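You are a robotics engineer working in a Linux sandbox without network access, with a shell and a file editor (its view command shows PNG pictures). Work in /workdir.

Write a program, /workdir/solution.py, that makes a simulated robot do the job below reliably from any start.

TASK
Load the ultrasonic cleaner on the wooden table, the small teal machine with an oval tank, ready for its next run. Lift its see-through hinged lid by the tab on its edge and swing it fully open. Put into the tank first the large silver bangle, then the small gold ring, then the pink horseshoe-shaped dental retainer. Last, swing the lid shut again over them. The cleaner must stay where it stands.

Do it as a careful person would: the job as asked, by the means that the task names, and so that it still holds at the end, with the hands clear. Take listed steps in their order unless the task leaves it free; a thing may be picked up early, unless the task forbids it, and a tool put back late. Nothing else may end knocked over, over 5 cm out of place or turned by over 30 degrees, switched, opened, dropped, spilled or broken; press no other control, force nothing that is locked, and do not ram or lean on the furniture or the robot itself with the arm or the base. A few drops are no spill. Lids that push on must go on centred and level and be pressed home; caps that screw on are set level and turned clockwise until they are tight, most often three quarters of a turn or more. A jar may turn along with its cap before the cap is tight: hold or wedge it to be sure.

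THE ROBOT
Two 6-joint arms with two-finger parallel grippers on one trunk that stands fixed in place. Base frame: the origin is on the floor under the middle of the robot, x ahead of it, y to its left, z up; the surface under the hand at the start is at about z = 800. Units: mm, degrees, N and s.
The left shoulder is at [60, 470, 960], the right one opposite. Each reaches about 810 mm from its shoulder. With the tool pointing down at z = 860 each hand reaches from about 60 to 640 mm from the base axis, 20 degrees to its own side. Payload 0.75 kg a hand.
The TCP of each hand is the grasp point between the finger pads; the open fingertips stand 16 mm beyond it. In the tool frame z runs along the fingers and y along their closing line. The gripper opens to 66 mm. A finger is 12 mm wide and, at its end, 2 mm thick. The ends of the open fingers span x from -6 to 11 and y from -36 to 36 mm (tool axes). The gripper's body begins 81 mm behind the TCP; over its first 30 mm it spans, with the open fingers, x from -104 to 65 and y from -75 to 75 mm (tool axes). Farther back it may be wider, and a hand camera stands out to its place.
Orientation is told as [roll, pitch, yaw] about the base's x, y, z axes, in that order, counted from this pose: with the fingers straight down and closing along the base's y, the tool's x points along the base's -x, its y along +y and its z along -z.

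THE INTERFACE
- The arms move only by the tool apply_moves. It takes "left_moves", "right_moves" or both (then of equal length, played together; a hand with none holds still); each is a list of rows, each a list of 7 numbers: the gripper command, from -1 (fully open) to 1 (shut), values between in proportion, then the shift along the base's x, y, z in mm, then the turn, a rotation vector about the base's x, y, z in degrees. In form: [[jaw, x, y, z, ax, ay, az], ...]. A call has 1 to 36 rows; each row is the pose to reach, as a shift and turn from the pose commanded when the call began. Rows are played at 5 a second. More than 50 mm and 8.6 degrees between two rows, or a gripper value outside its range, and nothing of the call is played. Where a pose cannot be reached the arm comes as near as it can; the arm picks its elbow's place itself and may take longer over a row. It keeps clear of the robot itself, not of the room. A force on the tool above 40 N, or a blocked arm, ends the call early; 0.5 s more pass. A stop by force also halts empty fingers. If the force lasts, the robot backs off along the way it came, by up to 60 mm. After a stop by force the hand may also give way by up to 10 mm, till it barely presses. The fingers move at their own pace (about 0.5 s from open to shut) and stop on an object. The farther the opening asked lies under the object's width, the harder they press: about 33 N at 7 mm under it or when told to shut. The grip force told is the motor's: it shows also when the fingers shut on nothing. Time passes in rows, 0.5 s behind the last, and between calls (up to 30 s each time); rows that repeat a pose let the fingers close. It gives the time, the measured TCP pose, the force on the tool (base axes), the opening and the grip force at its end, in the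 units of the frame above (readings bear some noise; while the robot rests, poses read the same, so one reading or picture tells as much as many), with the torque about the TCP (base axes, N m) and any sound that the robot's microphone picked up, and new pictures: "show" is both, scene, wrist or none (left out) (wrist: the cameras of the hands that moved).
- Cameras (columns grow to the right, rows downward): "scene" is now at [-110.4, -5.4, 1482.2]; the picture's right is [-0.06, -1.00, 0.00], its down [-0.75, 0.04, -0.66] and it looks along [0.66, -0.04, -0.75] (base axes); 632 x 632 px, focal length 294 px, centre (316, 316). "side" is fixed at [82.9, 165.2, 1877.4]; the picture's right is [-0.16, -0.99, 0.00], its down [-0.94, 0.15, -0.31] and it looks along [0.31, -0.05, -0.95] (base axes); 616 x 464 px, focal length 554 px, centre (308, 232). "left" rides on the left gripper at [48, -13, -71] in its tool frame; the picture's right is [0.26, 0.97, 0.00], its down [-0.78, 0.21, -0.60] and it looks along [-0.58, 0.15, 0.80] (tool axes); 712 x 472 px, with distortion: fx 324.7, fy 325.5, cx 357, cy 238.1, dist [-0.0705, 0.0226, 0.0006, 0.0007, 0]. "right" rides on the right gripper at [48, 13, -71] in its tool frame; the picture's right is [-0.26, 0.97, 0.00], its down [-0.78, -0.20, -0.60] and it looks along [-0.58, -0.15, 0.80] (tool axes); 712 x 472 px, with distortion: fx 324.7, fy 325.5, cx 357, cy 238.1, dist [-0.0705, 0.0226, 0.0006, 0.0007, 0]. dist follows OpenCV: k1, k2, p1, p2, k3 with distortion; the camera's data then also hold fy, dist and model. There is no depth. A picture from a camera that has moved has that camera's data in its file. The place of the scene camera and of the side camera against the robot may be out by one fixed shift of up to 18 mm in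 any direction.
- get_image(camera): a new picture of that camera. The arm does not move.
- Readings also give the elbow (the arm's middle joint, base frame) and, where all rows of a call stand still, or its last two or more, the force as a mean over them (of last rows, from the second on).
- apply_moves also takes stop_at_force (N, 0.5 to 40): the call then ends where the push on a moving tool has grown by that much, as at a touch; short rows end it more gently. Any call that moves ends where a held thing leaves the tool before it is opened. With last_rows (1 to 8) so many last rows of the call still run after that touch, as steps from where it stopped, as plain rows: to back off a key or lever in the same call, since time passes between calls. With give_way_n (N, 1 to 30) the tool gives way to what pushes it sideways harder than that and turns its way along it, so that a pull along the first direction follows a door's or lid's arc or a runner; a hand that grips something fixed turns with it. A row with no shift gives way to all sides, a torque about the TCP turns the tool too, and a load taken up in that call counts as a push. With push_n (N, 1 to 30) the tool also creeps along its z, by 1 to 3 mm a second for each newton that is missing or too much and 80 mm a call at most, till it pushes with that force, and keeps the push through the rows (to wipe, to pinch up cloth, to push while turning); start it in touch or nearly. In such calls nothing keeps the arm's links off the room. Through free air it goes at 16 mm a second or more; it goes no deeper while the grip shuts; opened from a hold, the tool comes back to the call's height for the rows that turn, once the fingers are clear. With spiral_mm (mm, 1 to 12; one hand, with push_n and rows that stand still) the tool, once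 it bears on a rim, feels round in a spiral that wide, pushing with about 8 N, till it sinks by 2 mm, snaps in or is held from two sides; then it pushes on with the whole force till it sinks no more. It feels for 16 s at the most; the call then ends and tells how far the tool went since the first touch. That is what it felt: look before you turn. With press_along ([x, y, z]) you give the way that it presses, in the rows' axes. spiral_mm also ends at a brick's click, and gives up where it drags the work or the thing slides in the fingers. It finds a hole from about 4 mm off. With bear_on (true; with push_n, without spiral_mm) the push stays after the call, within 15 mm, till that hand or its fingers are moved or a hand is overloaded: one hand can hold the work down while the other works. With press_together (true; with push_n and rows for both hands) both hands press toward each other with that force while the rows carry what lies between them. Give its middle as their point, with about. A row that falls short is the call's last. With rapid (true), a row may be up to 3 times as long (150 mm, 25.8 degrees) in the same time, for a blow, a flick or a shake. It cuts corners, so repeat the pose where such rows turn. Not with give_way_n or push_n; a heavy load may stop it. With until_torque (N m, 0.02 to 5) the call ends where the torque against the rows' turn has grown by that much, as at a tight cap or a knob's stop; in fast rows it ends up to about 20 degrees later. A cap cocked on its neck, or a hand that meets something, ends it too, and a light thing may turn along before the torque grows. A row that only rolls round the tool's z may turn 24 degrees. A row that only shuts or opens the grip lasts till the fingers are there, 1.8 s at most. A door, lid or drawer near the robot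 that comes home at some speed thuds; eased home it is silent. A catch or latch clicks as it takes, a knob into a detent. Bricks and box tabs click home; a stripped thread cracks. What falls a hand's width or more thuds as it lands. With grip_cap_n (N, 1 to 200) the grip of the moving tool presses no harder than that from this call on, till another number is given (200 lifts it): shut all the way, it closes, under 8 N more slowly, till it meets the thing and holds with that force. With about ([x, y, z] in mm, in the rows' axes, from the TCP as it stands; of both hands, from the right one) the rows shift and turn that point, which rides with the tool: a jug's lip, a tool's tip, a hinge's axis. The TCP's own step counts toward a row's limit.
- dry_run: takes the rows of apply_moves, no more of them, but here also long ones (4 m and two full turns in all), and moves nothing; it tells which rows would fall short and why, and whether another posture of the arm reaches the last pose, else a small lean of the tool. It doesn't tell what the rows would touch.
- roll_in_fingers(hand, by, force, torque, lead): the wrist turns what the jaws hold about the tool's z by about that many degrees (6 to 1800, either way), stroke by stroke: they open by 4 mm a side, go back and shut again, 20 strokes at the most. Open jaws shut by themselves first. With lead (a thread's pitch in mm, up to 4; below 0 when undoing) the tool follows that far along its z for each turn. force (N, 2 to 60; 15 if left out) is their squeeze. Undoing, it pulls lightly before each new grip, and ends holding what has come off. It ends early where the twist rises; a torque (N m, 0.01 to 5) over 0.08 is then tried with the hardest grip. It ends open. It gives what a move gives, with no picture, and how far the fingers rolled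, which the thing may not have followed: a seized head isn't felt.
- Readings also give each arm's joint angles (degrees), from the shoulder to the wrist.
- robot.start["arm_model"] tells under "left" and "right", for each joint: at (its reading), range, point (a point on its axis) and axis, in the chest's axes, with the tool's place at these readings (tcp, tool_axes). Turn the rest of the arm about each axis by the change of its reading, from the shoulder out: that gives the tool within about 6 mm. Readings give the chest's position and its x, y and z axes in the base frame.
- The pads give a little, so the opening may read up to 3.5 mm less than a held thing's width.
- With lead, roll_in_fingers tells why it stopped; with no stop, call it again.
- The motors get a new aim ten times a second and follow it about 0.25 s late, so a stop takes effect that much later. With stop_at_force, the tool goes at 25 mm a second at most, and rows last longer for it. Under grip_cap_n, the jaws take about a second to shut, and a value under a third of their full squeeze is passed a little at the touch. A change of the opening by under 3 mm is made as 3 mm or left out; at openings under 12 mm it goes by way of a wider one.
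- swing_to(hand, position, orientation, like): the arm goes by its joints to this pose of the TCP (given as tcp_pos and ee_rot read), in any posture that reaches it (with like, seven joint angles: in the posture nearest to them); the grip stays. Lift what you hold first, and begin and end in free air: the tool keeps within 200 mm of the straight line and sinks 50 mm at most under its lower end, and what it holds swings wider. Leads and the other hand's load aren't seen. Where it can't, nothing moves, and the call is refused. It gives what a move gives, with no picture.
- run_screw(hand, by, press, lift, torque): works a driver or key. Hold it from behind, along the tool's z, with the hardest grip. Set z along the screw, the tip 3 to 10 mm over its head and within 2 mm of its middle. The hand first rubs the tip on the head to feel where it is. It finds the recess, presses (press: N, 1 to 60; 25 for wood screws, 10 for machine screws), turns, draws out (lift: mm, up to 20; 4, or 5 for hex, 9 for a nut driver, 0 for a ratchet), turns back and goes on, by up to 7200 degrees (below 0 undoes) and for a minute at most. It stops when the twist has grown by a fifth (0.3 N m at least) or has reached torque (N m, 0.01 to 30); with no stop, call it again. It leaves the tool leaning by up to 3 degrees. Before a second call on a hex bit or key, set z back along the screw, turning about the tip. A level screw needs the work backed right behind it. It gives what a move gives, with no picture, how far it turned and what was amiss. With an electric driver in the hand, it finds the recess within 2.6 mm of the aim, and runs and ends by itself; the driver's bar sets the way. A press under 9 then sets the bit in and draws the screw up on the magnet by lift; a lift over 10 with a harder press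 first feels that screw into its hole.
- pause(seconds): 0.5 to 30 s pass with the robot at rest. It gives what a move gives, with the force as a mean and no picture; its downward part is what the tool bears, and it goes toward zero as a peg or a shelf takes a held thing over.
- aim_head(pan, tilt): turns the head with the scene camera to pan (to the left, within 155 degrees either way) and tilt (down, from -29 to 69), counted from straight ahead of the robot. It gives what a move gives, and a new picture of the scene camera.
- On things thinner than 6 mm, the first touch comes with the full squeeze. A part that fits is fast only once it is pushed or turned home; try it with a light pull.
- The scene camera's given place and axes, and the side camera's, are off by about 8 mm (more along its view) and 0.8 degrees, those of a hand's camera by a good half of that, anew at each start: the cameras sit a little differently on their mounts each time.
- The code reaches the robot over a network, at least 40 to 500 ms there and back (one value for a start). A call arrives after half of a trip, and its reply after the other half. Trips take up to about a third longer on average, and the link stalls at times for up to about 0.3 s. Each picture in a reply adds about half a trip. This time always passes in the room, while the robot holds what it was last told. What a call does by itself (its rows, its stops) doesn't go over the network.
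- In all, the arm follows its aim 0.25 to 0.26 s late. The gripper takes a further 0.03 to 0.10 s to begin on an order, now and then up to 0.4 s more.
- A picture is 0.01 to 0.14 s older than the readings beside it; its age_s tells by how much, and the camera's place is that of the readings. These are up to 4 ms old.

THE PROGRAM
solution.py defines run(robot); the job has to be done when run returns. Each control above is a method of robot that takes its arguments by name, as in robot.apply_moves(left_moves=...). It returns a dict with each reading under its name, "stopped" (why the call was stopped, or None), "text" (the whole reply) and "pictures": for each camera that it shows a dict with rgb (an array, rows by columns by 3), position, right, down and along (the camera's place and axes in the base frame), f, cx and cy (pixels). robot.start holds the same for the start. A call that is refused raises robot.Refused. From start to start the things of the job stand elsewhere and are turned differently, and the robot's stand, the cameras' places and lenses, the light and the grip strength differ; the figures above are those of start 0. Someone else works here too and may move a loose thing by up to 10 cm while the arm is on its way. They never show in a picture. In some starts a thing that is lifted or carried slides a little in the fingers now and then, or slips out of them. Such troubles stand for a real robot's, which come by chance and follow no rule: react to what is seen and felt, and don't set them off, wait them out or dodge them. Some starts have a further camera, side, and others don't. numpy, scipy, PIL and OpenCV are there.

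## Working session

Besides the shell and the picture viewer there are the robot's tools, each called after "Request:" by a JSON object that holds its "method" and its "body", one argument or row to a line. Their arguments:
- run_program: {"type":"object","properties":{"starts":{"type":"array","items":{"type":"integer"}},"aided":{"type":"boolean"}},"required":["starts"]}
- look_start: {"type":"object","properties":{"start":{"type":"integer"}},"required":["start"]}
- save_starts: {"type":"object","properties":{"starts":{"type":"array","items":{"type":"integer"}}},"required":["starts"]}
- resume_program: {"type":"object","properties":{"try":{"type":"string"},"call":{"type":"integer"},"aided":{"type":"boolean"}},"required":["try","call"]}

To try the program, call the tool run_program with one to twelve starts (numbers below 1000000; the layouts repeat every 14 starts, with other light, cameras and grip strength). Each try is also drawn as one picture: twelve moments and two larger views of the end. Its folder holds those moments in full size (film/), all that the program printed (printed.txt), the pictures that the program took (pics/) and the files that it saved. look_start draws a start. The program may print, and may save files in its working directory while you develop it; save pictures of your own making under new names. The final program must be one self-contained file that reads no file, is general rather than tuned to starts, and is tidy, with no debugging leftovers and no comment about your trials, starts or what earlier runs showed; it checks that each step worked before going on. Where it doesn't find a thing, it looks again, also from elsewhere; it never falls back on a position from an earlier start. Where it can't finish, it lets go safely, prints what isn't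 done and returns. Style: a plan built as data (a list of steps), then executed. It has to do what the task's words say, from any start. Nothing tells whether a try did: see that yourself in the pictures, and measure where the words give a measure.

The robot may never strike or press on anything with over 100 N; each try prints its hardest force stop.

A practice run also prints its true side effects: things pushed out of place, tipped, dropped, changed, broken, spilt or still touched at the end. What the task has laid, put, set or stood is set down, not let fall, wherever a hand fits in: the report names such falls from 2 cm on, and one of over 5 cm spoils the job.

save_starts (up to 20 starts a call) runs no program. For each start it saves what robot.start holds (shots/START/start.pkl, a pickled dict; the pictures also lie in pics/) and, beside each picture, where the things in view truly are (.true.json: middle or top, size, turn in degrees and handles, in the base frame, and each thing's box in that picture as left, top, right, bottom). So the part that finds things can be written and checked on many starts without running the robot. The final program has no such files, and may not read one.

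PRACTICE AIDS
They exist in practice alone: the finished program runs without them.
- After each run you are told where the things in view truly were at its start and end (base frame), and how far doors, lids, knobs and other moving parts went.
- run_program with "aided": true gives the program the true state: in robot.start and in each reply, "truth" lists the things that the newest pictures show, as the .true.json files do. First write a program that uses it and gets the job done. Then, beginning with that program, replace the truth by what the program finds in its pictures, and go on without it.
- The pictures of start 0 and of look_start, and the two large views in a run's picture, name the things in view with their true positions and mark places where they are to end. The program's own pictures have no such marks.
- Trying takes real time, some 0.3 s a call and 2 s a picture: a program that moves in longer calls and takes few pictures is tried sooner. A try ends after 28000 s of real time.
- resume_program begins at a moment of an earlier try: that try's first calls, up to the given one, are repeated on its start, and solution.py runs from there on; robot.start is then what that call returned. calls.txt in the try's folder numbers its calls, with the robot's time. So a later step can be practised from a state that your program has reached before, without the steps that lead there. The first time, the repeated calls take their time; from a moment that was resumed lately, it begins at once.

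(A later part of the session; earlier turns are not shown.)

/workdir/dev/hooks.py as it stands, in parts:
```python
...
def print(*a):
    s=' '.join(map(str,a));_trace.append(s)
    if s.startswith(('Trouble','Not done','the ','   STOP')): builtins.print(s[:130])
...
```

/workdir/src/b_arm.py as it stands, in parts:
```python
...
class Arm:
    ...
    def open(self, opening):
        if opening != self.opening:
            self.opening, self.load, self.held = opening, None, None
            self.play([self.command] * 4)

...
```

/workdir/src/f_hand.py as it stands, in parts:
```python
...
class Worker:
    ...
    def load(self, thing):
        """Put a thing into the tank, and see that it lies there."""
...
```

Request:
{"method": "save_starts", "body": {
  "starts": [140,141,142,143,144,145,146,147,148,149,150,151,152,153,154,155,156,157,158,34]
}}

```text
shots/140: start.pkl, pics/000_scene.true.json, pics/000_right.true.json, pics/000_left.true.json, pics/000_side.true.json
shots/141: start.pkl, pics/000_scene.true.json, pics/000_right.true.json, pics/000_left.true.json, pics/000_side.true.json
shots/142: start.pkl, pics/000_scene.true.json, pics/000_right.true.json, pics/000_left.true.json, pics/000_side.true.json
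shots/143: start.pkl, pics/000_scene.true.json, pics/000_right.true.json, pics/000_left.true.json, pics/000_side.true.json
shots/144: start.pkl, pics/000_scene.true.json, pics/000_right.true.json, pics/000_left.true.json, pics/000_side.true.json
shots/145: start.pkl, pics/000_scene.true.json, pics/000_right.true.json, pics/000_left.true.json, pics/000_side.true.json
shots/146: start.pkl, pics/000_scene.true.json, pics/000_right.true.json, pics/000_left.true.json, pics/000_side.true.json
shots/147: start.pkl, pics/000_scene.true.json, pics/000_right.true.json, pics/000_left.true.json, pics/000_side.true.json
shots/148: start.pkl, pics/000_scene.true.json, pics/000_right.true.json, pics/000_left.true.json, pics/000_side.true.json
shots/149: start.pkl, pics/000_scene.true.json, pics/000_right.true.json, pics/000_left.true.json, pics/000_side.true.json
shots/150: start.pkl, pics/000_scene.true.json, pics/000_right.true.json, pics/000_left.true.json, pics/000_side.true.json
shots/151: start.pkl, pics/000_scene.true.json, pics/000_right.true.json, pics/000_left.true.json, pics/000_side.true.json
shots/152: start.pkl, pics/000_scene.true.json, pics/000_right.true.json, pics/000_left.true.json, pics/000_side.true.json
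shots/153: start.pkl, pics/000_scene.true.json, pics/000_right.true.json, pics/000_left.true.json, pics/000_side.true.json
shots/154: start.pkl, pics/000_scene.true.json, pics/000_right.true.json, pics/000_left.true.json, pics/000_side.true.json
shots/155: start.pkl, pics/000_scene.true.json, pics/000_right.true.json, pics/000_left.true.json, pics/000_side.true.json
shots/156: start.pkl, pics/000_scene.true.json, pics/000_right.true.json, pics/000_left.true.json, pics/000_side.true.json
shots/157: start.pkl, pics/000_scene.true.json, pics/000_right.true.json, pics/000_left.true.json, pics/000_side.true.json
shots/158: start.pkl, pics/000_scene.true.json, pics/000_right.true.json, pics/000_left.true.json, pics/000_side.true.json
shots/34: start.pkl, pics/000_scene.true.json, pics/000_right.true.json, pics/000_left.true.json, pics/000_side.true.json
```

```bash
cd /workdir && ls shots | wc -l && cat > dev/light.py <<'EOF'
import glob,pickle,numpy as np,cv2
rows=[]
for d in glob.glob('shots/*'):
    s=pickle.load(open(d+'/start.pkl','rb'));n=int(d[6:])
    for cam in ('left','right','scene'):
        im=s['pictures'][cam]['rgb'].astype(float);h,w=im.shape[:2]
        roi=im[:h//3] if cam!='scene' else im[h//4:h*5//8,w//3:2*w//3]
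        g=cv2.cvtColor(im.astype(np.uint8),cv2.COLOR_RGB2GRAY).astype(np.float32)
        noise=np.median(np.abs(g-cv2.medianBlur(g,3))[(g>40)&(g<240)]+0.0);noise=np.mean(np.minimum(np.abs(g-cv2.GaussianBlur(g,(0,0),1)),4))
        m=im.mean((0,1))
        rows.append((n,cam,(roi.min(-1)>245).mean(),np.percentile(roi.mean(-1),80),np.log(m[2]/m[0]),np.log(m[1]/(m[0]+m[2])*2),noise))
for name,k,rev in (('saturated',2,1),('dark',3,0),('blue',4,1),('red',4,0),('green',5,1),('magenta',5,0),('noisy',6,1),('blurred',6,0)):
    print(name,[(r[0],r[1][0],round(float(r[k]),2)) for r in sorted(rows,key=lambda r:r[k],reverse=bool(rev))[:9]])
print([r for r in rows if r[0]==34])
EOF
python3 dev/light.py
```

```text
94
saturated [(10, 's', 0.33), (0, 's', 0.29), (137, 's', 0.08), (145, 's', 0.04), (155, 's', 0.03), (100, 's', 0.03), (142, 's', 0.03), (129, 's', 0.02), (6, 's', 0.02)]
dark [(116, 'r', 135.67), (102, 'r', 140.33), (130, 'r', 143.33), (147, 'l', 144.67), (33, 's', 145.0), (4, 'l', 146.33), (158, 'r', 150.0), (158, 'l', 150.67), (107, 'r', 154.0)]
blue [(125, 's', 0.08), (149, 's', 0.02), (17, 's', 0.02), (14, 's', 0.01), (34, 's', 0.0), (142, 's', 0.0), (100, 's', -0.0), (26, 'l', -0.0), (141, 's', -0.01)]
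red [(3, 'r', -0.53), (31, 'r', -0.42), (13, 'r', -0.39), (112, 'r', -0.37), (9, 'r', -0.37), (105, 'r', -0.37), (134, 'l', -0.36), (26, 'r', -0.36), (4, 'r', -0.36)]
green [(26, 'l', 0.11), (2, 'r', 0.08), (3, 'l', 0.07), (153, 'r', 0.07), (156, 'l', 0.07), (133, 'l', 0.07), (115, 'l', 0.06), (18, 'l', 0.06), (150, 'l', 0.06)]
magenta [(29, 's', -0.01), (31, 'r', -0.01), (13, 'r', -0.01), (33, 's', -0.0), (117, 's', -0.0), (136, 's', -0.0), (3, 'r', -0.0), (113, 's', 0.0), (151, 's', 0.0)]
noisy [(158, 's', 1.99), (6, 's', 1.98), (135, 's', 1.97), (108, 's', 1.96), (157, 's', 1.96), (127, 's', 1.95), (16, 's', 1.95), (1, 's', 1.94), (7, 's', 1.91)]
blurred [(13, 'r', 0.95), (129, 'l', 0.95), (3, 'r', 0.96), (140, 'r', 0.96), (135, 'r', 0.99), (144, 'r', 1.0), (134, 'l', 1.01), (146, 'l', 1.01), (24, 'l', 1.01)]
[(34, 'left', np.float64(0.015735704573105275), np.float64(240.33333333333334), np.float64(-0.1043113791552029), np.float64(0.024086946144448954), np.float32(1.1637452)), (34, 'right', np.float64(0.0), np.float64(212.66666666666666), np.float64(-0.21411741015882063), np.float64(0.022514825164581472), np.float32(1.120952)), (34, 'scene', np.float64(0.0), np.float64(210.0), np.float64(0.003849766192302861), np.float64(0.018941558050399987), np.float32(1.5179751))]
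```

```bash
cd /workdir && ls && cat build.sh && wc -l src/*.py && cat src/a_geo.py src/b_arm.py
```

```text
build.sh
dev
pics
runs
shots
solution.py
src
src_old
start0
v
#!/bin/sh
cd /workdir
if [ "$1" = final ]; then cat src/*.py > solution.py; else cat src/*.py dev/dbg.py dev/hooks.py > solution.py; fi
python3 -c "import ast;ast.parse(open('solution.py').read())"
   87 src/a_geo.py
  189 src/b_arm.py
  328 src/c_vis.py
  191 src/d_room.py
  148 src/d_things.py
  228 src/e_plan.py
  390 src/f_hand.py
   41 src/g_run.py
 1602 total
import cv2
import numpy as np
from scipy.spatial import cKDTree
from scipy.spatial.transform import Rotation


class Trouble(Exception):
    """A step could not be done."""


# ---------------------------------------------------------------- geometry (mm, degrees)

inv, norm = np.linalg.inv, np.linalg.norm
UP = np.array([0.0, 0.0, 1.0])
TOOL_DOWN = np.diag([-1.0, 1.0, -1.0])


def turn(vector):
    """Rotation matrix of a rotation vector."""
    return Rotation.from_rotvec(np.array(vector, float), degrees=True).as_matrix()


def turn_vector(matrix):
    return Rotation.from_matrix(matrix).as_rotvec(degrees=True)


def about(axis, angle):
    """Rotation matrices about a coordinate axis, for one angle or an array of them."""
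    a = np.radians(np.asarray(angle, float))
    i, j = (axis + 1) % 3, (axis + 2) % 3
    R = np.zeros(a.shape + (3, 3))
    R[..., axis, axis] = 1
    R[..., i, i] = R[..., j, j] = np.cos(a)
    R[..., j, i], R[..., i, j] = np.sin(a), -np.sin(a)
    return R


def pose(R=np.eye(3), p=(0, 0, 0)):
    R, p = np.asarray(R, float), np.asarray(p, float)
    T = np.zeros(np.broadcast_shapes(R.shape[:-2], p.shape[:-1]) + (4, 4))
    T[..., :3, :3], T[..., :3, 3], T[..., 3, 3] = R, p, 1
    return T


def apply(T, points):
    """Points carried by a pose; an array of poses gives one set of points for each."""
    points = np.asarray(points, float)
    if points.ndim == 1:
        return T[..., :3, :3] @ points + T[..., :3, 3]
    return points @ np.swapaxes(T[..., :3, :3], -1, -2) + T[..., None, :3, 3]


def nudge(x, centre=np.zeros(3)):
    """The motion that shifts by x[:3] and turns by x[3:] about a centre."""
    R = turn(x[3:6])
    return pose(R, x[:3] + centre - R @ centre)


def axes_matrix(*columns):
    u, _, v = np.linalg.svd(np.array(columns, float).T)
    return u @ v


def grid(*axes):
    """All combinations of the given values, one flat array for each axis."""
    return [g.ravel() for g in np.meshgrid(*[np.asarray(a, float) for a in axes], indexing="ij")]


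def heading(vector):
    return np.degrees(np.arctan2(vector[..., 1], vector[..., 0]))


def wrap(angle):
    return (angle + 180) % 360 - 180


def oval(a, b, z, centre=(0, 0), n=48):
    t = np.arange(n) * 2 * np.pi / n
    return np.stack([centre[0] + a * np.cos(t), centre[1] + b * np.sin(t), np.full(n, float(z))], 1)


def rounded_box(low, high, radius):
    low, high = np.array(low) + radius, np.array(high) - radius
    u, v = np.radians(grid(np.linspace(0, 90, 5), np.linspace(0, 90, 5)))
    octant = radius * np.stack([np.cos(u) * np.cos(v), np.sin(u) * np.cos(v), np.sin(v)], 1)
    corners = np.stack(grid([-1, 1], [-1, 1], [-1, 1]), 1)
    return np.concatenate([np.where(c > 0, high, low) + octant * c for c in corners])


# ---------------------------------------------------------------- the arms

UPPER_ARM, FOREARM, HAND, SHOULDER_BEND = 305.9, 300.0, 200.0, 11.3
JOINT_LOW = np.array([-170.0, -98, 22, -165, 14, -168])
JOINT_HIGH = np.array([170.0, 64, 165, 165, 120, 168])
JOINT_FRICTION = np.array([0.21, 1.14, 0.46, 0.19, 0.27, 0.2])
JOINT_SLACK = np.array([0.04, 0.05, 0.06, 0.15, 0.1, 0.3])
JOINT_JITTER = np.array([0.08, 0.2, 0.35, 0.15, 0.35, 0.2])
JAW_OPEN = 66.0
FINGERTIP = np.array([2.5, 0.0, 16.5])


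def easing(n):
    """Shares of a way for n even steps, the last of them split so that the arm comes to rest softly."""
    return np.r_[1:n, [n - 0.35] * (n > 1), n][:, None] / n


class Arm:
    """One arm. Its poses and joints are the true ones as far as they are known: readings plus offsets."""

    def __init__(self, robot, side):
        self.robot, self.side = robot, side
        self.sign = 1 if side == "right" else -1
        model = robot.start["arm_model"][side]
        self.shoulder = np.array(robot.start["chest position"]) + model["point"][1]
        self.offsets = np.zeros(6)
        self.mount, self.mount_share, self.measured = None, 0.0, False
        self.opening, self.load, self.held = JAW_OPEN, None, None
        self.shunned = []
        self.read(robot.start)
        self.command = self.reading.copy()
        self.lag = np.stack([np.zeros(6), JOINT_FRICTION], 1)
        self.lag_doubt = np.array([np.diag([0.5 ** 2, (0.2 * f) ** 2]) for f in JOINT_FRICTION])
        self.way = np.zeros(6)

    def links(self, q):
        """Elbow, wrist and tool pose at these joint angles."""
        q = np.asarray(q, float)
        waist = about(2, self.sign * q[..., 0])
        elbow = self.shoulder + UPPER_ARM * (waist @ about(1, q[..., 1] + SHOULDER_BEND))[..., 2]
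        forearm = waist @ about(1, q[..., 1] + q[..., 2])
        wrist = elbow + FOREARM * forearm[..., 2]
        R = forearm @ about(2, self.sign * q[..., 3]) @ about(1, q[..., 4]) @ about(2, self.sign * q[..., 5])
        return elbow, wrist, pose(R, wrist + HAND * R[..., 2])

    def forward(self, q):
        return self.links(q)[2]

    def inverse(self, T):
        """Joint angles for tool poses; a pose out of reach gives the stretched arm."""
        w = T[..., :3, 3] - HAND * T[..., :3, 2] - self.shoulder
        d = norm(w, axis=-1)

        def corner(near, far):
            return np.degrees(np.arccos(np.clip((near ** 2 + d ** 2 - far ** 2) / (2 * near * d), -1, 1)))

        slope = np.degrees(np.arccos(w[..., 2] / d))
        shoulder = slope - corner(UPPER_ARM, FOREARM) - SHOULDER_BEND
        forearm = slope + corner(FOREARM, UPPER_ARM)
        M = np.swapaxes(about(2, heading(w)) @ about(1, forearm), -1, -2) @ T[..., :3, :3]
        roll, spin = heading(M[..., 2]), np.degrees(np.arctan2(M[..., 2, 1], -M[..., 2, 0]))
        bend = np.degrees(np.arccos(np.clip(M[..., 2, 2], -1, 1)))
        return np.stack([self.sign * heading(w), shoulder, forearm - shoulder,
                         self.sign * roll, bend, self.sign * spin], -1)

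    @staticmethod
    def room(q):
        """How many degrees the tightest joint has left."""
        return np.minimum(q - JOINT_LOW, JOINT_HIGH - q).min(-1)

    @property
    def joints(self):
        return self.motors + self.offsets

    @property
    def pose(self):
        return self.forward(self.joints)

    def read(self, reply):
        R = Rotation.from_euler("xyz", reply[self.side + "_ee_rot"], degrees=True).as_matrix()
        self.reading = pose(R @ TOOL_DOWN, reply[self.side + "_tcp_pos"])
        self.motors = self.inverse(self.reading)
        self.width = reply[self.side + "_grip_width"]
        self.reply = reply

    def play(self, targets, **options):
        """Send commanded poses as rows, adding rows between those that lie too far apart."""
        jaw = float(np.clip(1 - 2 * self.opening / JAW_OPEN, -1, 1))
        poses = [self.command]
        for T in targets:
            last = poses[-1]
            shift, spin = T[:3, 3] - last[:3, 3], turn_vector(T[:3, :3] @ last[:3, :3].T)
            n = int(max(norm(shift) / 46, norm(spin) / 7.5)) + 1
            poses += [pose(turn(spin * k / n) @ last[:3, :3], last[:3, 3] + shift * k / n) for k in range(1, n + 1)]
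        poses = poses[1:]
        while poses:
            spins = [turn_vector(T[:3, :3] @ self.command[:3, :3].T) for T in poses[:36]]
            count = next((k for k, spin in enumerate(spins) if norm(spin) > 75), len(spins))
            rows = [[jaw, *map(float, T[:3, 3] - self.command[:3, 3]), *map(float, spin)]
                    for T, spin in zip(poses[:count], spins)]
            self.read(self.robot.apply_moves(**{self.side + "_moves": rows}, **options))
            self.command, poses = poses[count - 1], poses[count:]
            if self.reply["stopped"] or "out of reach" in self.reply["text"]:
                self.anchor()
                return False
        return True

    def anchor(self):
        """Command the present pose outright, since rows only tell changes of the commanded pose."""
        self.way[:] = 0
        self.command = self.lead(self.motors)
        angles = Rotation.from_matrix(self.command[:3, :3] @ TOOL_DOWN).as_euler("xyz", degrees=True)
        self.read(self.robot.swing_to(hand=self.side, position=self.command[:3, 3].tolist(), orientation=angles.tolist(),
                                      like=list(self.reply[self.side + "_joint angles"])))

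    def sag(self, q):
        """How far gravity takes each joint past its command."""
        elbow, _, T = self.links(q)
        outward = about(2, self.sign * q[0])[:, 0]
        levers = (T[:3, 3] - [self.shoulder, elbow]) @ outward
        return np.r_[0, levers * [0.0034, 0.0018] - [0.4, 0.2], 0, 0, 0]

    def lead(self, q):
        """The pose to command for these motor angles: each joint is led by as much as holds it back."""
        return self.forward(q - self.sag(q) - self.lag[:, 0] + self.way * self.lag[:, 1])

    def follow(self, path, learn=True, **options):
        """Pass through joint angles, one row each."""
        began, at, targets = self.motors, self.motors.copy(), []
        for q in np.atleast_2d(path) - self.offsets:
            moving = np.abs(q - at) > JOINT_SLACK
            self.way = np.where(moving, np.sign(q - at), 0.7 * self.way)
            at = np.where(moving, q, at)
            targets.append(self.lead(at))
        if not self.play(targets, **options):
            return False
        if learn:
            self.learn_lag(np.abs(self.motors - began).sum())
        return True

    def learn_lag(self, travel):
        """Update each joint's bias and friction from how far it stayed behind its command."""
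        behind = self.motors - self.inverse(self.command) - self.sag(self.motors)
        self.lag_doubt[:, 0, 0] += (0.03 + 0.002 * travel) ** 2
        for j in np.flatnonzero(np.abs(self.way) == 1):
            h = np.array([1.0, -self.way[j]])
            gain = self.lag_doubt[j] @ h / (h @ self.lag_doubt[j] @ h + JOINT_JITTER[j] ** 2)
            self.lag[j] += gain * (behind[j] - h @ self.lag[j])
            self.lag_doubt[j] -= np.outer(gain, h @ self.lag_doubt[j])
        self.lag[:, 1] = np.clip(self.lag[:, 1], 0.6 * JOINT_FRICTION, 1.7 * JOINT_FRICTION)

    def line(self, target, step, start=None):
        """Joint angles along the straight line to a pose."""
        start = self.pose if start is None else start
        shift, spin = target[:3, 3] - start[:3, 3], turn_vector(target[:3, :3] @ start[:3, :3].T)
        n = int(max(norm(shift) / step, norm(spin) / (0.4 * step))) + 1
        t = easing(n)
        return self.inverse(pose(turn(spin * t) @ start[:3, :3], start[:3, 3] + shift * t))

    def miss(self, target):
        return apply(target, FINGERTIP) - apply(self.pose, FINGERTIP)

    def reach(self, target, step, within, tries=6):
        """Go straight to a pose and correct until the fingertips are there. Gives the distance that is left."""
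        for _ in range(tries):
            if not self.follow(self.line(target, step)):
                return np.inf
            left = norm(self.miss(target))
            if left < within:
                break
        return left

    def ease(self):
        """Stop pushing: command the joints to where they stand."""
        self.way[:] = 0
        self.play([self.lead(self.motors)] * 2)

    def open(self, opening):
        if opening != self.opening:
            self.opening, self.load, self.held = opening, None, None
            self.play([self.command] * 4)

    def grip(self, force):
        self.opening = 0.0
        if not self.play([self.command] * 7, grip_cap_n=force):
            self.play([self.command] * 7)
        return self.width
```

```bash
cd /workdir && cat src/c_vis.py
```

```text
# ---------------------------------------------------------------- pictures

class View:
    """A picture without lens distortion, and the camera's pose in the base frame."""

    def __init__(self, picture):
        rgb = picture["rgb"]
        self.focal = np.array([picture["f"], picture.get("fy", picture["f"])])
        self.centre = np.array([picture["cx"], picture["cy"]])
        self.size = np.array(rgb.shape[1::-1])
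        if "dist" in picture:
            K = np.array([[self.focal[0], 0, self.centre[0]], [0, self.focal[1], self.centre[1]], [0, 0, 1]])
            maps = cv2.initUndistortRectifyMap(K, np.array(picture["dist"], float), None, K,
                                               rgb.shape[1::-1], cv2.CV_32FC1)
            rgb = cv2.remap(rgb, *maps, cv2.INTER_CUBIC, borderMode=cv2.BORDER_REPLICATE)
        self.rgb = rgb.astype(np.float32)
        self.pose = pose(axes_matrix(picture["right"], picture["down"], picture["along"]), picture["position"])
        smooth = cv2.GaussianBlur(self.rgb, (0, 0), 0.8)
        self.light = smooth.mean(2)
        self.blue = np.log((smooth[..., 2] + 25) / (smooth[..., 0] + 25))
        self.hidden, self.grey = np.zeros(rgb.shape[:2], np.float32), 0.0

    def pixels(self, points):
        """Pixels of points given in the camera's frame."""
        return points[..., :2] / np.maximum(points[..., 2:], 5) * self.focal + self.centre

    def project(self, points):
        return self.pixels(apply(inv(self.pose), points))

    def inside(self, pixels, border=0):
        return ((pixels >= border) & (pixels <= self.size - 1 - border)).all(-1)

    @staticmethod
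    def sample(image, pixels):
        """Image values at a two-dimensional array of pixels."""
        pixels = pixels.astype(np.float32)
        return cv2.remap(image, pixels[..., 0], pixels[..., 1], cv2.INTER_LINEAR, borderMode=cv2.BORDER_REPLICATE)


def fill_hull(image, pixels, value):
    hull = cv2.convexHull(np.round(np.clip(pixels, -5e3, 5e3) * 8).astype(np.int32))
    cv2.fillConvexPoly(image, hull, value, shift=3)


def in_front(points, near=20):
    """The corners of a convex body in the camera's frame, with what lies behind the camera cut off."""
    front, back = points[points[:, 2] > near], points[points[:, 2] <= near]
    a, b = front[::len(front) // 30 + 1, None], back[::len(back) // 30 + 1]
    return np.concatenate([front, (a + (b - a) * (a[..., 2:] - near) / (a[..., 2:] - b[:, 2:])).reshape(-1, 3)])


def hull_samples(view, points, spacing):
    """Evenly spaced samples on the outline of a convex body: their pixels, outward normals and places."""
    uv = view.pixels(points)
    first = cv2.convexHull(uv.astype(np.float32), returnPoints=False)[:, 0]
    second = np.roll(first, -1)
    edge = uv[second] - uv[first]
    length = norm(edge, axis=1) + 1e-9
    ends = np.r_[0, np.cumsum(length)]
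    along = np.arange(spacing / 2, min(ends[-1], 30000), spacing)
    k = np.searchsorted(ends, along) - 1
    t = ((along - ends[k]) / length[k])[:, None]
    a, b = points[first[k]], points[second[k]]
    t_space = t * a[:, 2:] / (t * a[:, 2:] + (1 - t) * b[:, 2:])
    normal = edge[k, ::-1] * [1, -1] / length[k, None]
    pixel = uv[first[k]] + edge[k] * t
    keep = view.inside(pixel, 5)
    return pixel[keep], normal[keep], (a + (b - a) * t_space)[keep]


def profiles(view, images, pixels, normals, reach):
    """For each image, the values one pixel before and behind the places along each normal."""
    s = np.arange(-reach - 1, reach + 1.01, 0.5)
    line = pixels[:, None] + s[:, None] * normals[:, None]
    values = [view.sample(image, line) for image in images]
    return s[2:-2], [(v[:, :-4], v[:, 4:]) for v in values]


def best_peak(s, score, reach):
    """Place and height of the strongest nearby peak in each row."""
    peak = np.zeros(score.shape, bool)
    peak[:, 1:-1] = (score[:, 1:-1] >= score[:, :-2]) & (score[:, 1:-1] >= score[:, 2:])
    k = np.argmax(np.sqrt(np.maximum(score, 0)) * np.exp(-0.5 * (s / reach) ** 2) * peak, 1)
    row, k = np.arange(len(score)), np.clip(k, 1, len(s) - 2)
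    a, b, c = score[row, k - 1], score[row, k], score[row, k + 1]
    fine = np.clip(0.5 * (a - c) / np.minimum(a - 2 * b + c, -1e-6), -0.5, 0.5)
    return s[k] + 0.5 * fine, b * peak[row, k] * (a > 0) * (c > 0)


def solve(residuals, x, sigma, weights, scale, rounds=3):
    """Robust Gauss-Newton steps on x, which is expected within sigma of zero. Gives x and its covariance."""
    for _ in range(rounds):
        r = residuals(x)
        J = np.stack([(residuals(x + 0.02 * e) - r) / 0.02 for e in np.eye(len(x))], 1)
        w = weights / (1 + (r / scale) ** 2)
        H = J.T @ (J * w[:, None]) + np.diag(1 / sigma ** 2)
        x = x - np.linalg.solve(H, J.T @ (w * r) + x / sigma ** 2)
    return x, inv(H)


# ---------------------------------------------------------------- the fingers in the hand's camera

# Cross-sections of a finger: z, then its span in x and, from the pad outward, in y.
FINGER = [(16.6, -2.4, 7.5, 0.0, 1.8), (-20.0, -15.2, 15.0, 3.4, 17.4), (-40.0, -23.0, 22.0, 4.0, 25.0),
          (-51.0, -28.0, 28.0, 5.0, 27.0), (-70.0, -28.0, 22.0, 5.0, 27.0)]


def finger_corners(side, width, sections):
    return np.array([[x, side * (width / 2 + y), z] for z, *span in sections for x in span[:2] for y in span[2:]])


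def hide_fingers(view, mount, width):
    """Mark the fingers in a picture, and take their colour for grey."""
    for side in (1, -1):
        for k in range(len(FINGER) - 1):
            corners = finger_corners(side, width, FINGER[k:k + 2])
            fill_hull(view.hidden, view.pixels(apply(inv(mount), corners)), 1)
    view.grey = np.median(view.blue[view.hidden > 0])
    view.hidden = cv2.dilate(view.hidden, np.ones((11, 11), np.uint8))


def fit_mount(views, width, told):
    """The camera's true pose on the tool, from the outlines of the dark fingers; and the share that fits."""
    x, sigma = np.zeros(6), np.array([5, 5, 5, 0.3, 0.3, 0.3])
    for reach in (45, 35, 25, 15, 8, 5, 3, 3):
        to_camera = inv(nudge(x, told[:3, 3]) @ told)
        found = []
        for view, side in [(view, side) for view in views for side in (1, -1)]:
            corners = apply(to_camera, finger_corners(side, width, FINGER[:2]))
            pixel, normal, place = hull_samples(view, corners, 3)
            place = apply(inv(to_camera), place)
            s, [(inner, outer)] = profiles(view, [view.light], pixel, normal, reach)
            still_finger = np.maximum.accumulate(np.pad(inner, ((0, 0), (3, 0)))[:, :-3], 1) < 110
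            shift, height = best_peak(s, (outer - inner) * still_finger, 2 * reach)
            weight = np.clip((height - 8) / 15, 0, 1) * (place[:, 2] > -19)
            found.append((place, pixel + shift[:, None] * normal, normal, weight))
        place, edge, normal, weight = map(np.concatenate, zip(*found))

        def residuals(x):
            return ((views[0].pixels(apply(inv(nudge(x, told[:3, 3]) @ told), place)) - edge) * normal).sum(1)

        x = solve(residuals, x, sigma, weight, reach / 5)[0]
    share = (weight * (np.abs(residuals(x)) < 0.8)).sum() / (place[:, 2] > -19).sum()
    return nudge(x, told[:3, 3]) @ told, share


# ---------------------------------------------------------------- the cleaner
# Its frame: origin on the table under the middle of its base, y from the tab toward the hinge.

TANK_MIDDLE = np.array([0.0, 15.3])
TANK_OUTER, TANK_INNER = np.array([92.7, 60.2]), np.array([84.0, 52.0])
BASE_TOP, TANK_FLOOR, TANK_RIM = 55.0, 60.0, 110.0
CLEANER_MIDDLE = np.array([0.0, 0.0, 90.0])
HINGE = np.array([0.0, 79.0, 113.0])
LID_OPEN = 100.0
TAB_WIDTH = 31.0

# Convex parts: corner points, and how blue each looks (the table counts as 0).
PARTS = {
    "base": (rounded_box([-93.7, -84.2, 2], [93.7, 79.3, BASE_TOP], 14.2), 3),
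    "button": (np.concatenate([oval(10.1, 10.1, z, (45, -65), 16) for z in (BASE_TOP, 62)]), 1),
    "hinge": (rounded_box([-19.7, 70, 70], [19.7, 85.6, 109.1], 1), 1),
    "tank": (np.concatenate([oval(*TANK_OUTER, z, TANK_MIDDLE) for z in (BASE_TOP, 108)]), 1),
    "lid": (np.concatenate([oval(91.5 * k, 59.5 * k, z, TANK_MIDDLE) for k, z in ((1, 114.4), (0.6, 116))]), 2),
    "tab": (rounded_box([-15.8, -57.6, 112.8], [15.8, -40.9, 116.3], 1), 3),
}
LID_PARTS = ("lid", "tab")


def lid_pose(angle):
    """Carries points of the shut lid to where they are when it is open by this angle."""
    R = about(0, -np.asarray(angle, float))
    return pose(R, HINGE - R @ HINGE)


def paint_cleaner(view, T, angle, image):
    """Paint part numbers, far parts first, for the cleaner at pose T in the camera's frame."""
    eye = inv(T)[:3, 3]
    behind = {"hinge": eye[1] < 72, "button": (eye[:2] - [45, -65]) @ [0.35, -0.93] < -15}
    names = ["base", *[n for n in behind if behind[n]], "tank", *[n for n in behind if not behind[n]], *LID_PARTS]
    bodies = [in_front(apply(T @ lid_pose(angle * (name in LID_PARTS)), PARTS[name][0])) for name in names]
    names, bodies = [name for name, body in zip(names, bodies) if len(body)], [body for body in bodies if len(body)]
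    for k, body in enumerate(bodies):
        fill_hull(image, view.pixels(body), k + 1)
    return names, bodies, np.array([0] + [PARTS[name][1] for name in names])


def cleaner_edges(view, T, angle, reach):
    """The visible outline of the cleaner's parts, and the edges found within reach of it."""
    labels = np.zeros(view.light.shape, np.uint8)
    names, bodies, blueness = paint_cleaner(view, T, angle, labels)
    if not names:
        return None
    outline = []
    for k, (name, body) in enumerate(zip(names, bodies), 1):
        pixel, normal, place = hull_samples(view, body, 2 if name in ("tab", "button") else 4)
        inner, outer, at = [tuple(np.round(pixel + d * normal).astype(int).T[::-1]) for d in (-2, 2, 0)]
        keep = (labels[inner] == k) & (labels[outer] < k) & (view.hidden[at] == 0)
        on_lid = name in LID_PARTS
        place = apply(inv(T @ lid_pose(angle * on_lid)), place)
        sign = np.sign(blueness[k] - blueness[labels[outer]])
        outline.append([a[keep] for a in (pixel, normal, place, sign, np.full(len(keep), name))])
    pixel, normal, place, sign, part = map(np.concatenate, zip(*outline))
    if len(pixel) < 30:
        return None
    s, (blue, light, hidden) = profiles(view, [view.blue, view.light, view.hidden], pixel, normal, reach)
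    d_blue = blue[0] - blue[1]
    d_light = np.abs(light[0] - light[1]) / (0.5 * (light[0] + light[1]) + 60)
    expected = d_blue * sign[:, None]
    score = np.where(sign[:, None] != 0, expected + 0.5 * d_light * (expected > 0), 0.6 * (np.abs(d_blue) + d_light))
    shift, height = best_peak(s, score * (hidden[0] + hidden[1] == 0), reach)
    return place, part, pixel + shift[:, None] * normal, normal, np.clip((height - 0.03) / 0.1, 0, 1), shift


def tint_match(view, T, angle):
    """The share of the tank's mouth that looks blue where the lid should cover it, and grey where it should not."""
    mouth, lid = np.zeros((2, *view.light.shape), np.uint8)
    for image, body in ((mouth, apply(T, oval(*TANK_INNER, TANK_RIM, TANK_MIDDLE))),
                        (lid, apply(T @ lid_pose(angle), PARTS["lid"][0]))):
        if (body[:, 2] > 20).any():
            fill_hull(image, view.pixels(in_front(body)), 1)
    agrees = ((view.blue > view.grey + 0.15) == (lid > 0))[(mouth > 0) & (view.hidden == 0)]
    return (agrees.sum() + 100) / (agrees.size + 100)


class Sighting:
    """The cleaner's pose in a camera's frame and its lid's angle, fitted to the edges in one picture."""

    def __init__(self, view, guess, angle, doubt, reaches):
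        """doubt: how many mm and degrees the guessed pose, and how many degrees the lid's angle, may be off."""
        x, sigma = np.zeros(7), np.array([doubt[0]] * 3 + [doubt[1]] * 3 + [doubt[2]])
        centre = apply(guess, CLEANER_MIDDLE)
        self.pose, self.angle = guess, angle
        self.share, self.count = 0.0, 0
        self.plausible = self.shows_lid = self.certain = False
        for reach in reaches:
            edges = cleaner_edges(view, self.pose, self.angle, reach)
            if edges is None:
                return
            place, part, edge, normal, weight, _ = edges
            on_lid = np.isin(part, LID_PARTS)

            def residuals(x):
                points = np.where(on_lid[:, None], apply(lid_pose(angle + x[6]), place), place)
                return ((view.pixels(apply(nudge(x, centre) @ guess, points)) - edge) * normal).sum(1)

            x, self.doubt = solve(residuals, x, sigma, weight * min(0.15, 1.5 / reach), reach / 5)
            self.pose, self.angle = nudge(x, centre) @ guess, angle + x[6]
        fits = (np.abs(residuals(x)) < 1.2) & (weight > 0.15)
        self.share, self.count = fits.mean(), int(fits.sum())
        tab, lid = [fits[part == name].sum() / max((part == name).sum(), 20) for name in ("tab", "lid")]
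        self.plausible = self.share > 0.55 and self.count > 100 and tint_match(view, self.pose, self.angle) > 0.55
        self.shows_lid = tab > 0.45 or lid > 0.6
        self.certain = self.plausible and self.share > 0.7 and tab > 0.45 and lid > 0.6


def aim_at_cleaner(view, T, angle, reach=18):
    """Turn a rough pose in the camera's frame so that the cleaner's shape covers the bluest patch nearby.

    Gives that pose and how well it matches."""
    labels = np.zeros(view.light.shape, np.uint8)
    blueness = paint_cleaner(view, T, angle, labels)[2]

    def small(image):
        return cv2.resize(image.astype(np.float32), None, fx=0.25, fy=0.25, interpolation=cv2.INTER_AREA)

    shape = small(np.minimum(blueness[labels], 2))
    near = cv2.dilate((shape > 0).astype(np.uint8), np.ones((15, 15), np.uint8)) > 0
    if not near.any():
        return T, 0.0
    shape = np.where(near, shape - shape[near].mean(), 0).astype(np.float32)
    blue = np.clip(view.blue, -0.9, 0.4)
    blue = small((blue - blue[view.hidden == 0].mean()) * (1 - view.hidden))
    _, match, _, peak = cv2.minMaxLoc(cv2.matchTemplate(np.pad(blue, reach), shape, cv2.TM_CCORR))
    right, down = np.degrees((np.array(peak) - reach) * 4 / view.focal)
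    return pose(turn([-down, right, 0])) @ T, match / (norm(shape) + 1e-6)


FINE_FIT = (6, 2, 4), (12, 8, 6, 4, 3, 3)
ROUGH_FIT = (20, 6, 4), (24, 24, 16, 12, 8, 6, 4, 3, 3)


def best_sighting(sightings):
    return max(sightings, key=lambda seen: seen.share * seen.count)


def search_cleaner(view, place, angle):
    """The best sighting of a cleaner that stands on the table near a place, turned any way."""
    eye, guesses = view.pose[:3, 3], []
    for yaw in range(0, 360, 15):
        T = pose(about(2, yaw), place)
        for reach in (40, 8):
            aimed, match = aim_at_cleaner(view, inv(view.pose) @ T, angle, reach)
            ray = apply(view.pose @ aimed, CLEANER_MIDDLE) - eye
            T[:2, 3] = eye[:2] + ray[:2] * (place[2] + CLEANER_MIDDLE[2] - eye[2]) / min(ray[2], -1)
        guesses.append((match, T))
    guesses.sort(key=lambda guess: -guess[0])
    return best_sighting(Sighting(view, inv(view.pose) @ T, angle, *ROUGH_FIT) for _, T in guesses[:8])


def sight_near(view, T, angle):
    """The best sighting of a cleaner that is believed at pose T."""
    guess = inv(view.pose) @ T
    seen = Sighting(view, guess, angle, *FINE_FIT)
    if seen.share < 0.7:
        other = Sighting(view, aim_at_cleaner(view, guess, angle)[0], angle, *ROUGH_FIT)
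        if other.share * other.count > 1.25 * seen.share * seen.count:
            return other
    return seen


def sight_anyhow(view, T, angle):
    """The same from a picture of the whole cleaner, even if it or its lid has been moved."""
    seen = sight_near(view, T, angle)
    if not seen.plausible:
        seen = best_sighting([seen, search_cleaner(view, T[:3, 3], angle)])
    if seen.certain:
        return seen
    others = [Sighting(view, seen.pose, other, *FINE_FIT) for other in range(0, 101, 10)]
    return best_sighting([other for other in others if other.certain] or [seen])


def hide_cleaner(view, T, angle):
    labels = np.zeros(view.light.shape, np.uint8)
    paint_cleaner(view, inv(view.pose) @ T, angle, labels)
    view.hidden = np.maximum(view.hidden, cv2.dilate(labels, np.ones((5, 5), np.uint8)) > 0)
```

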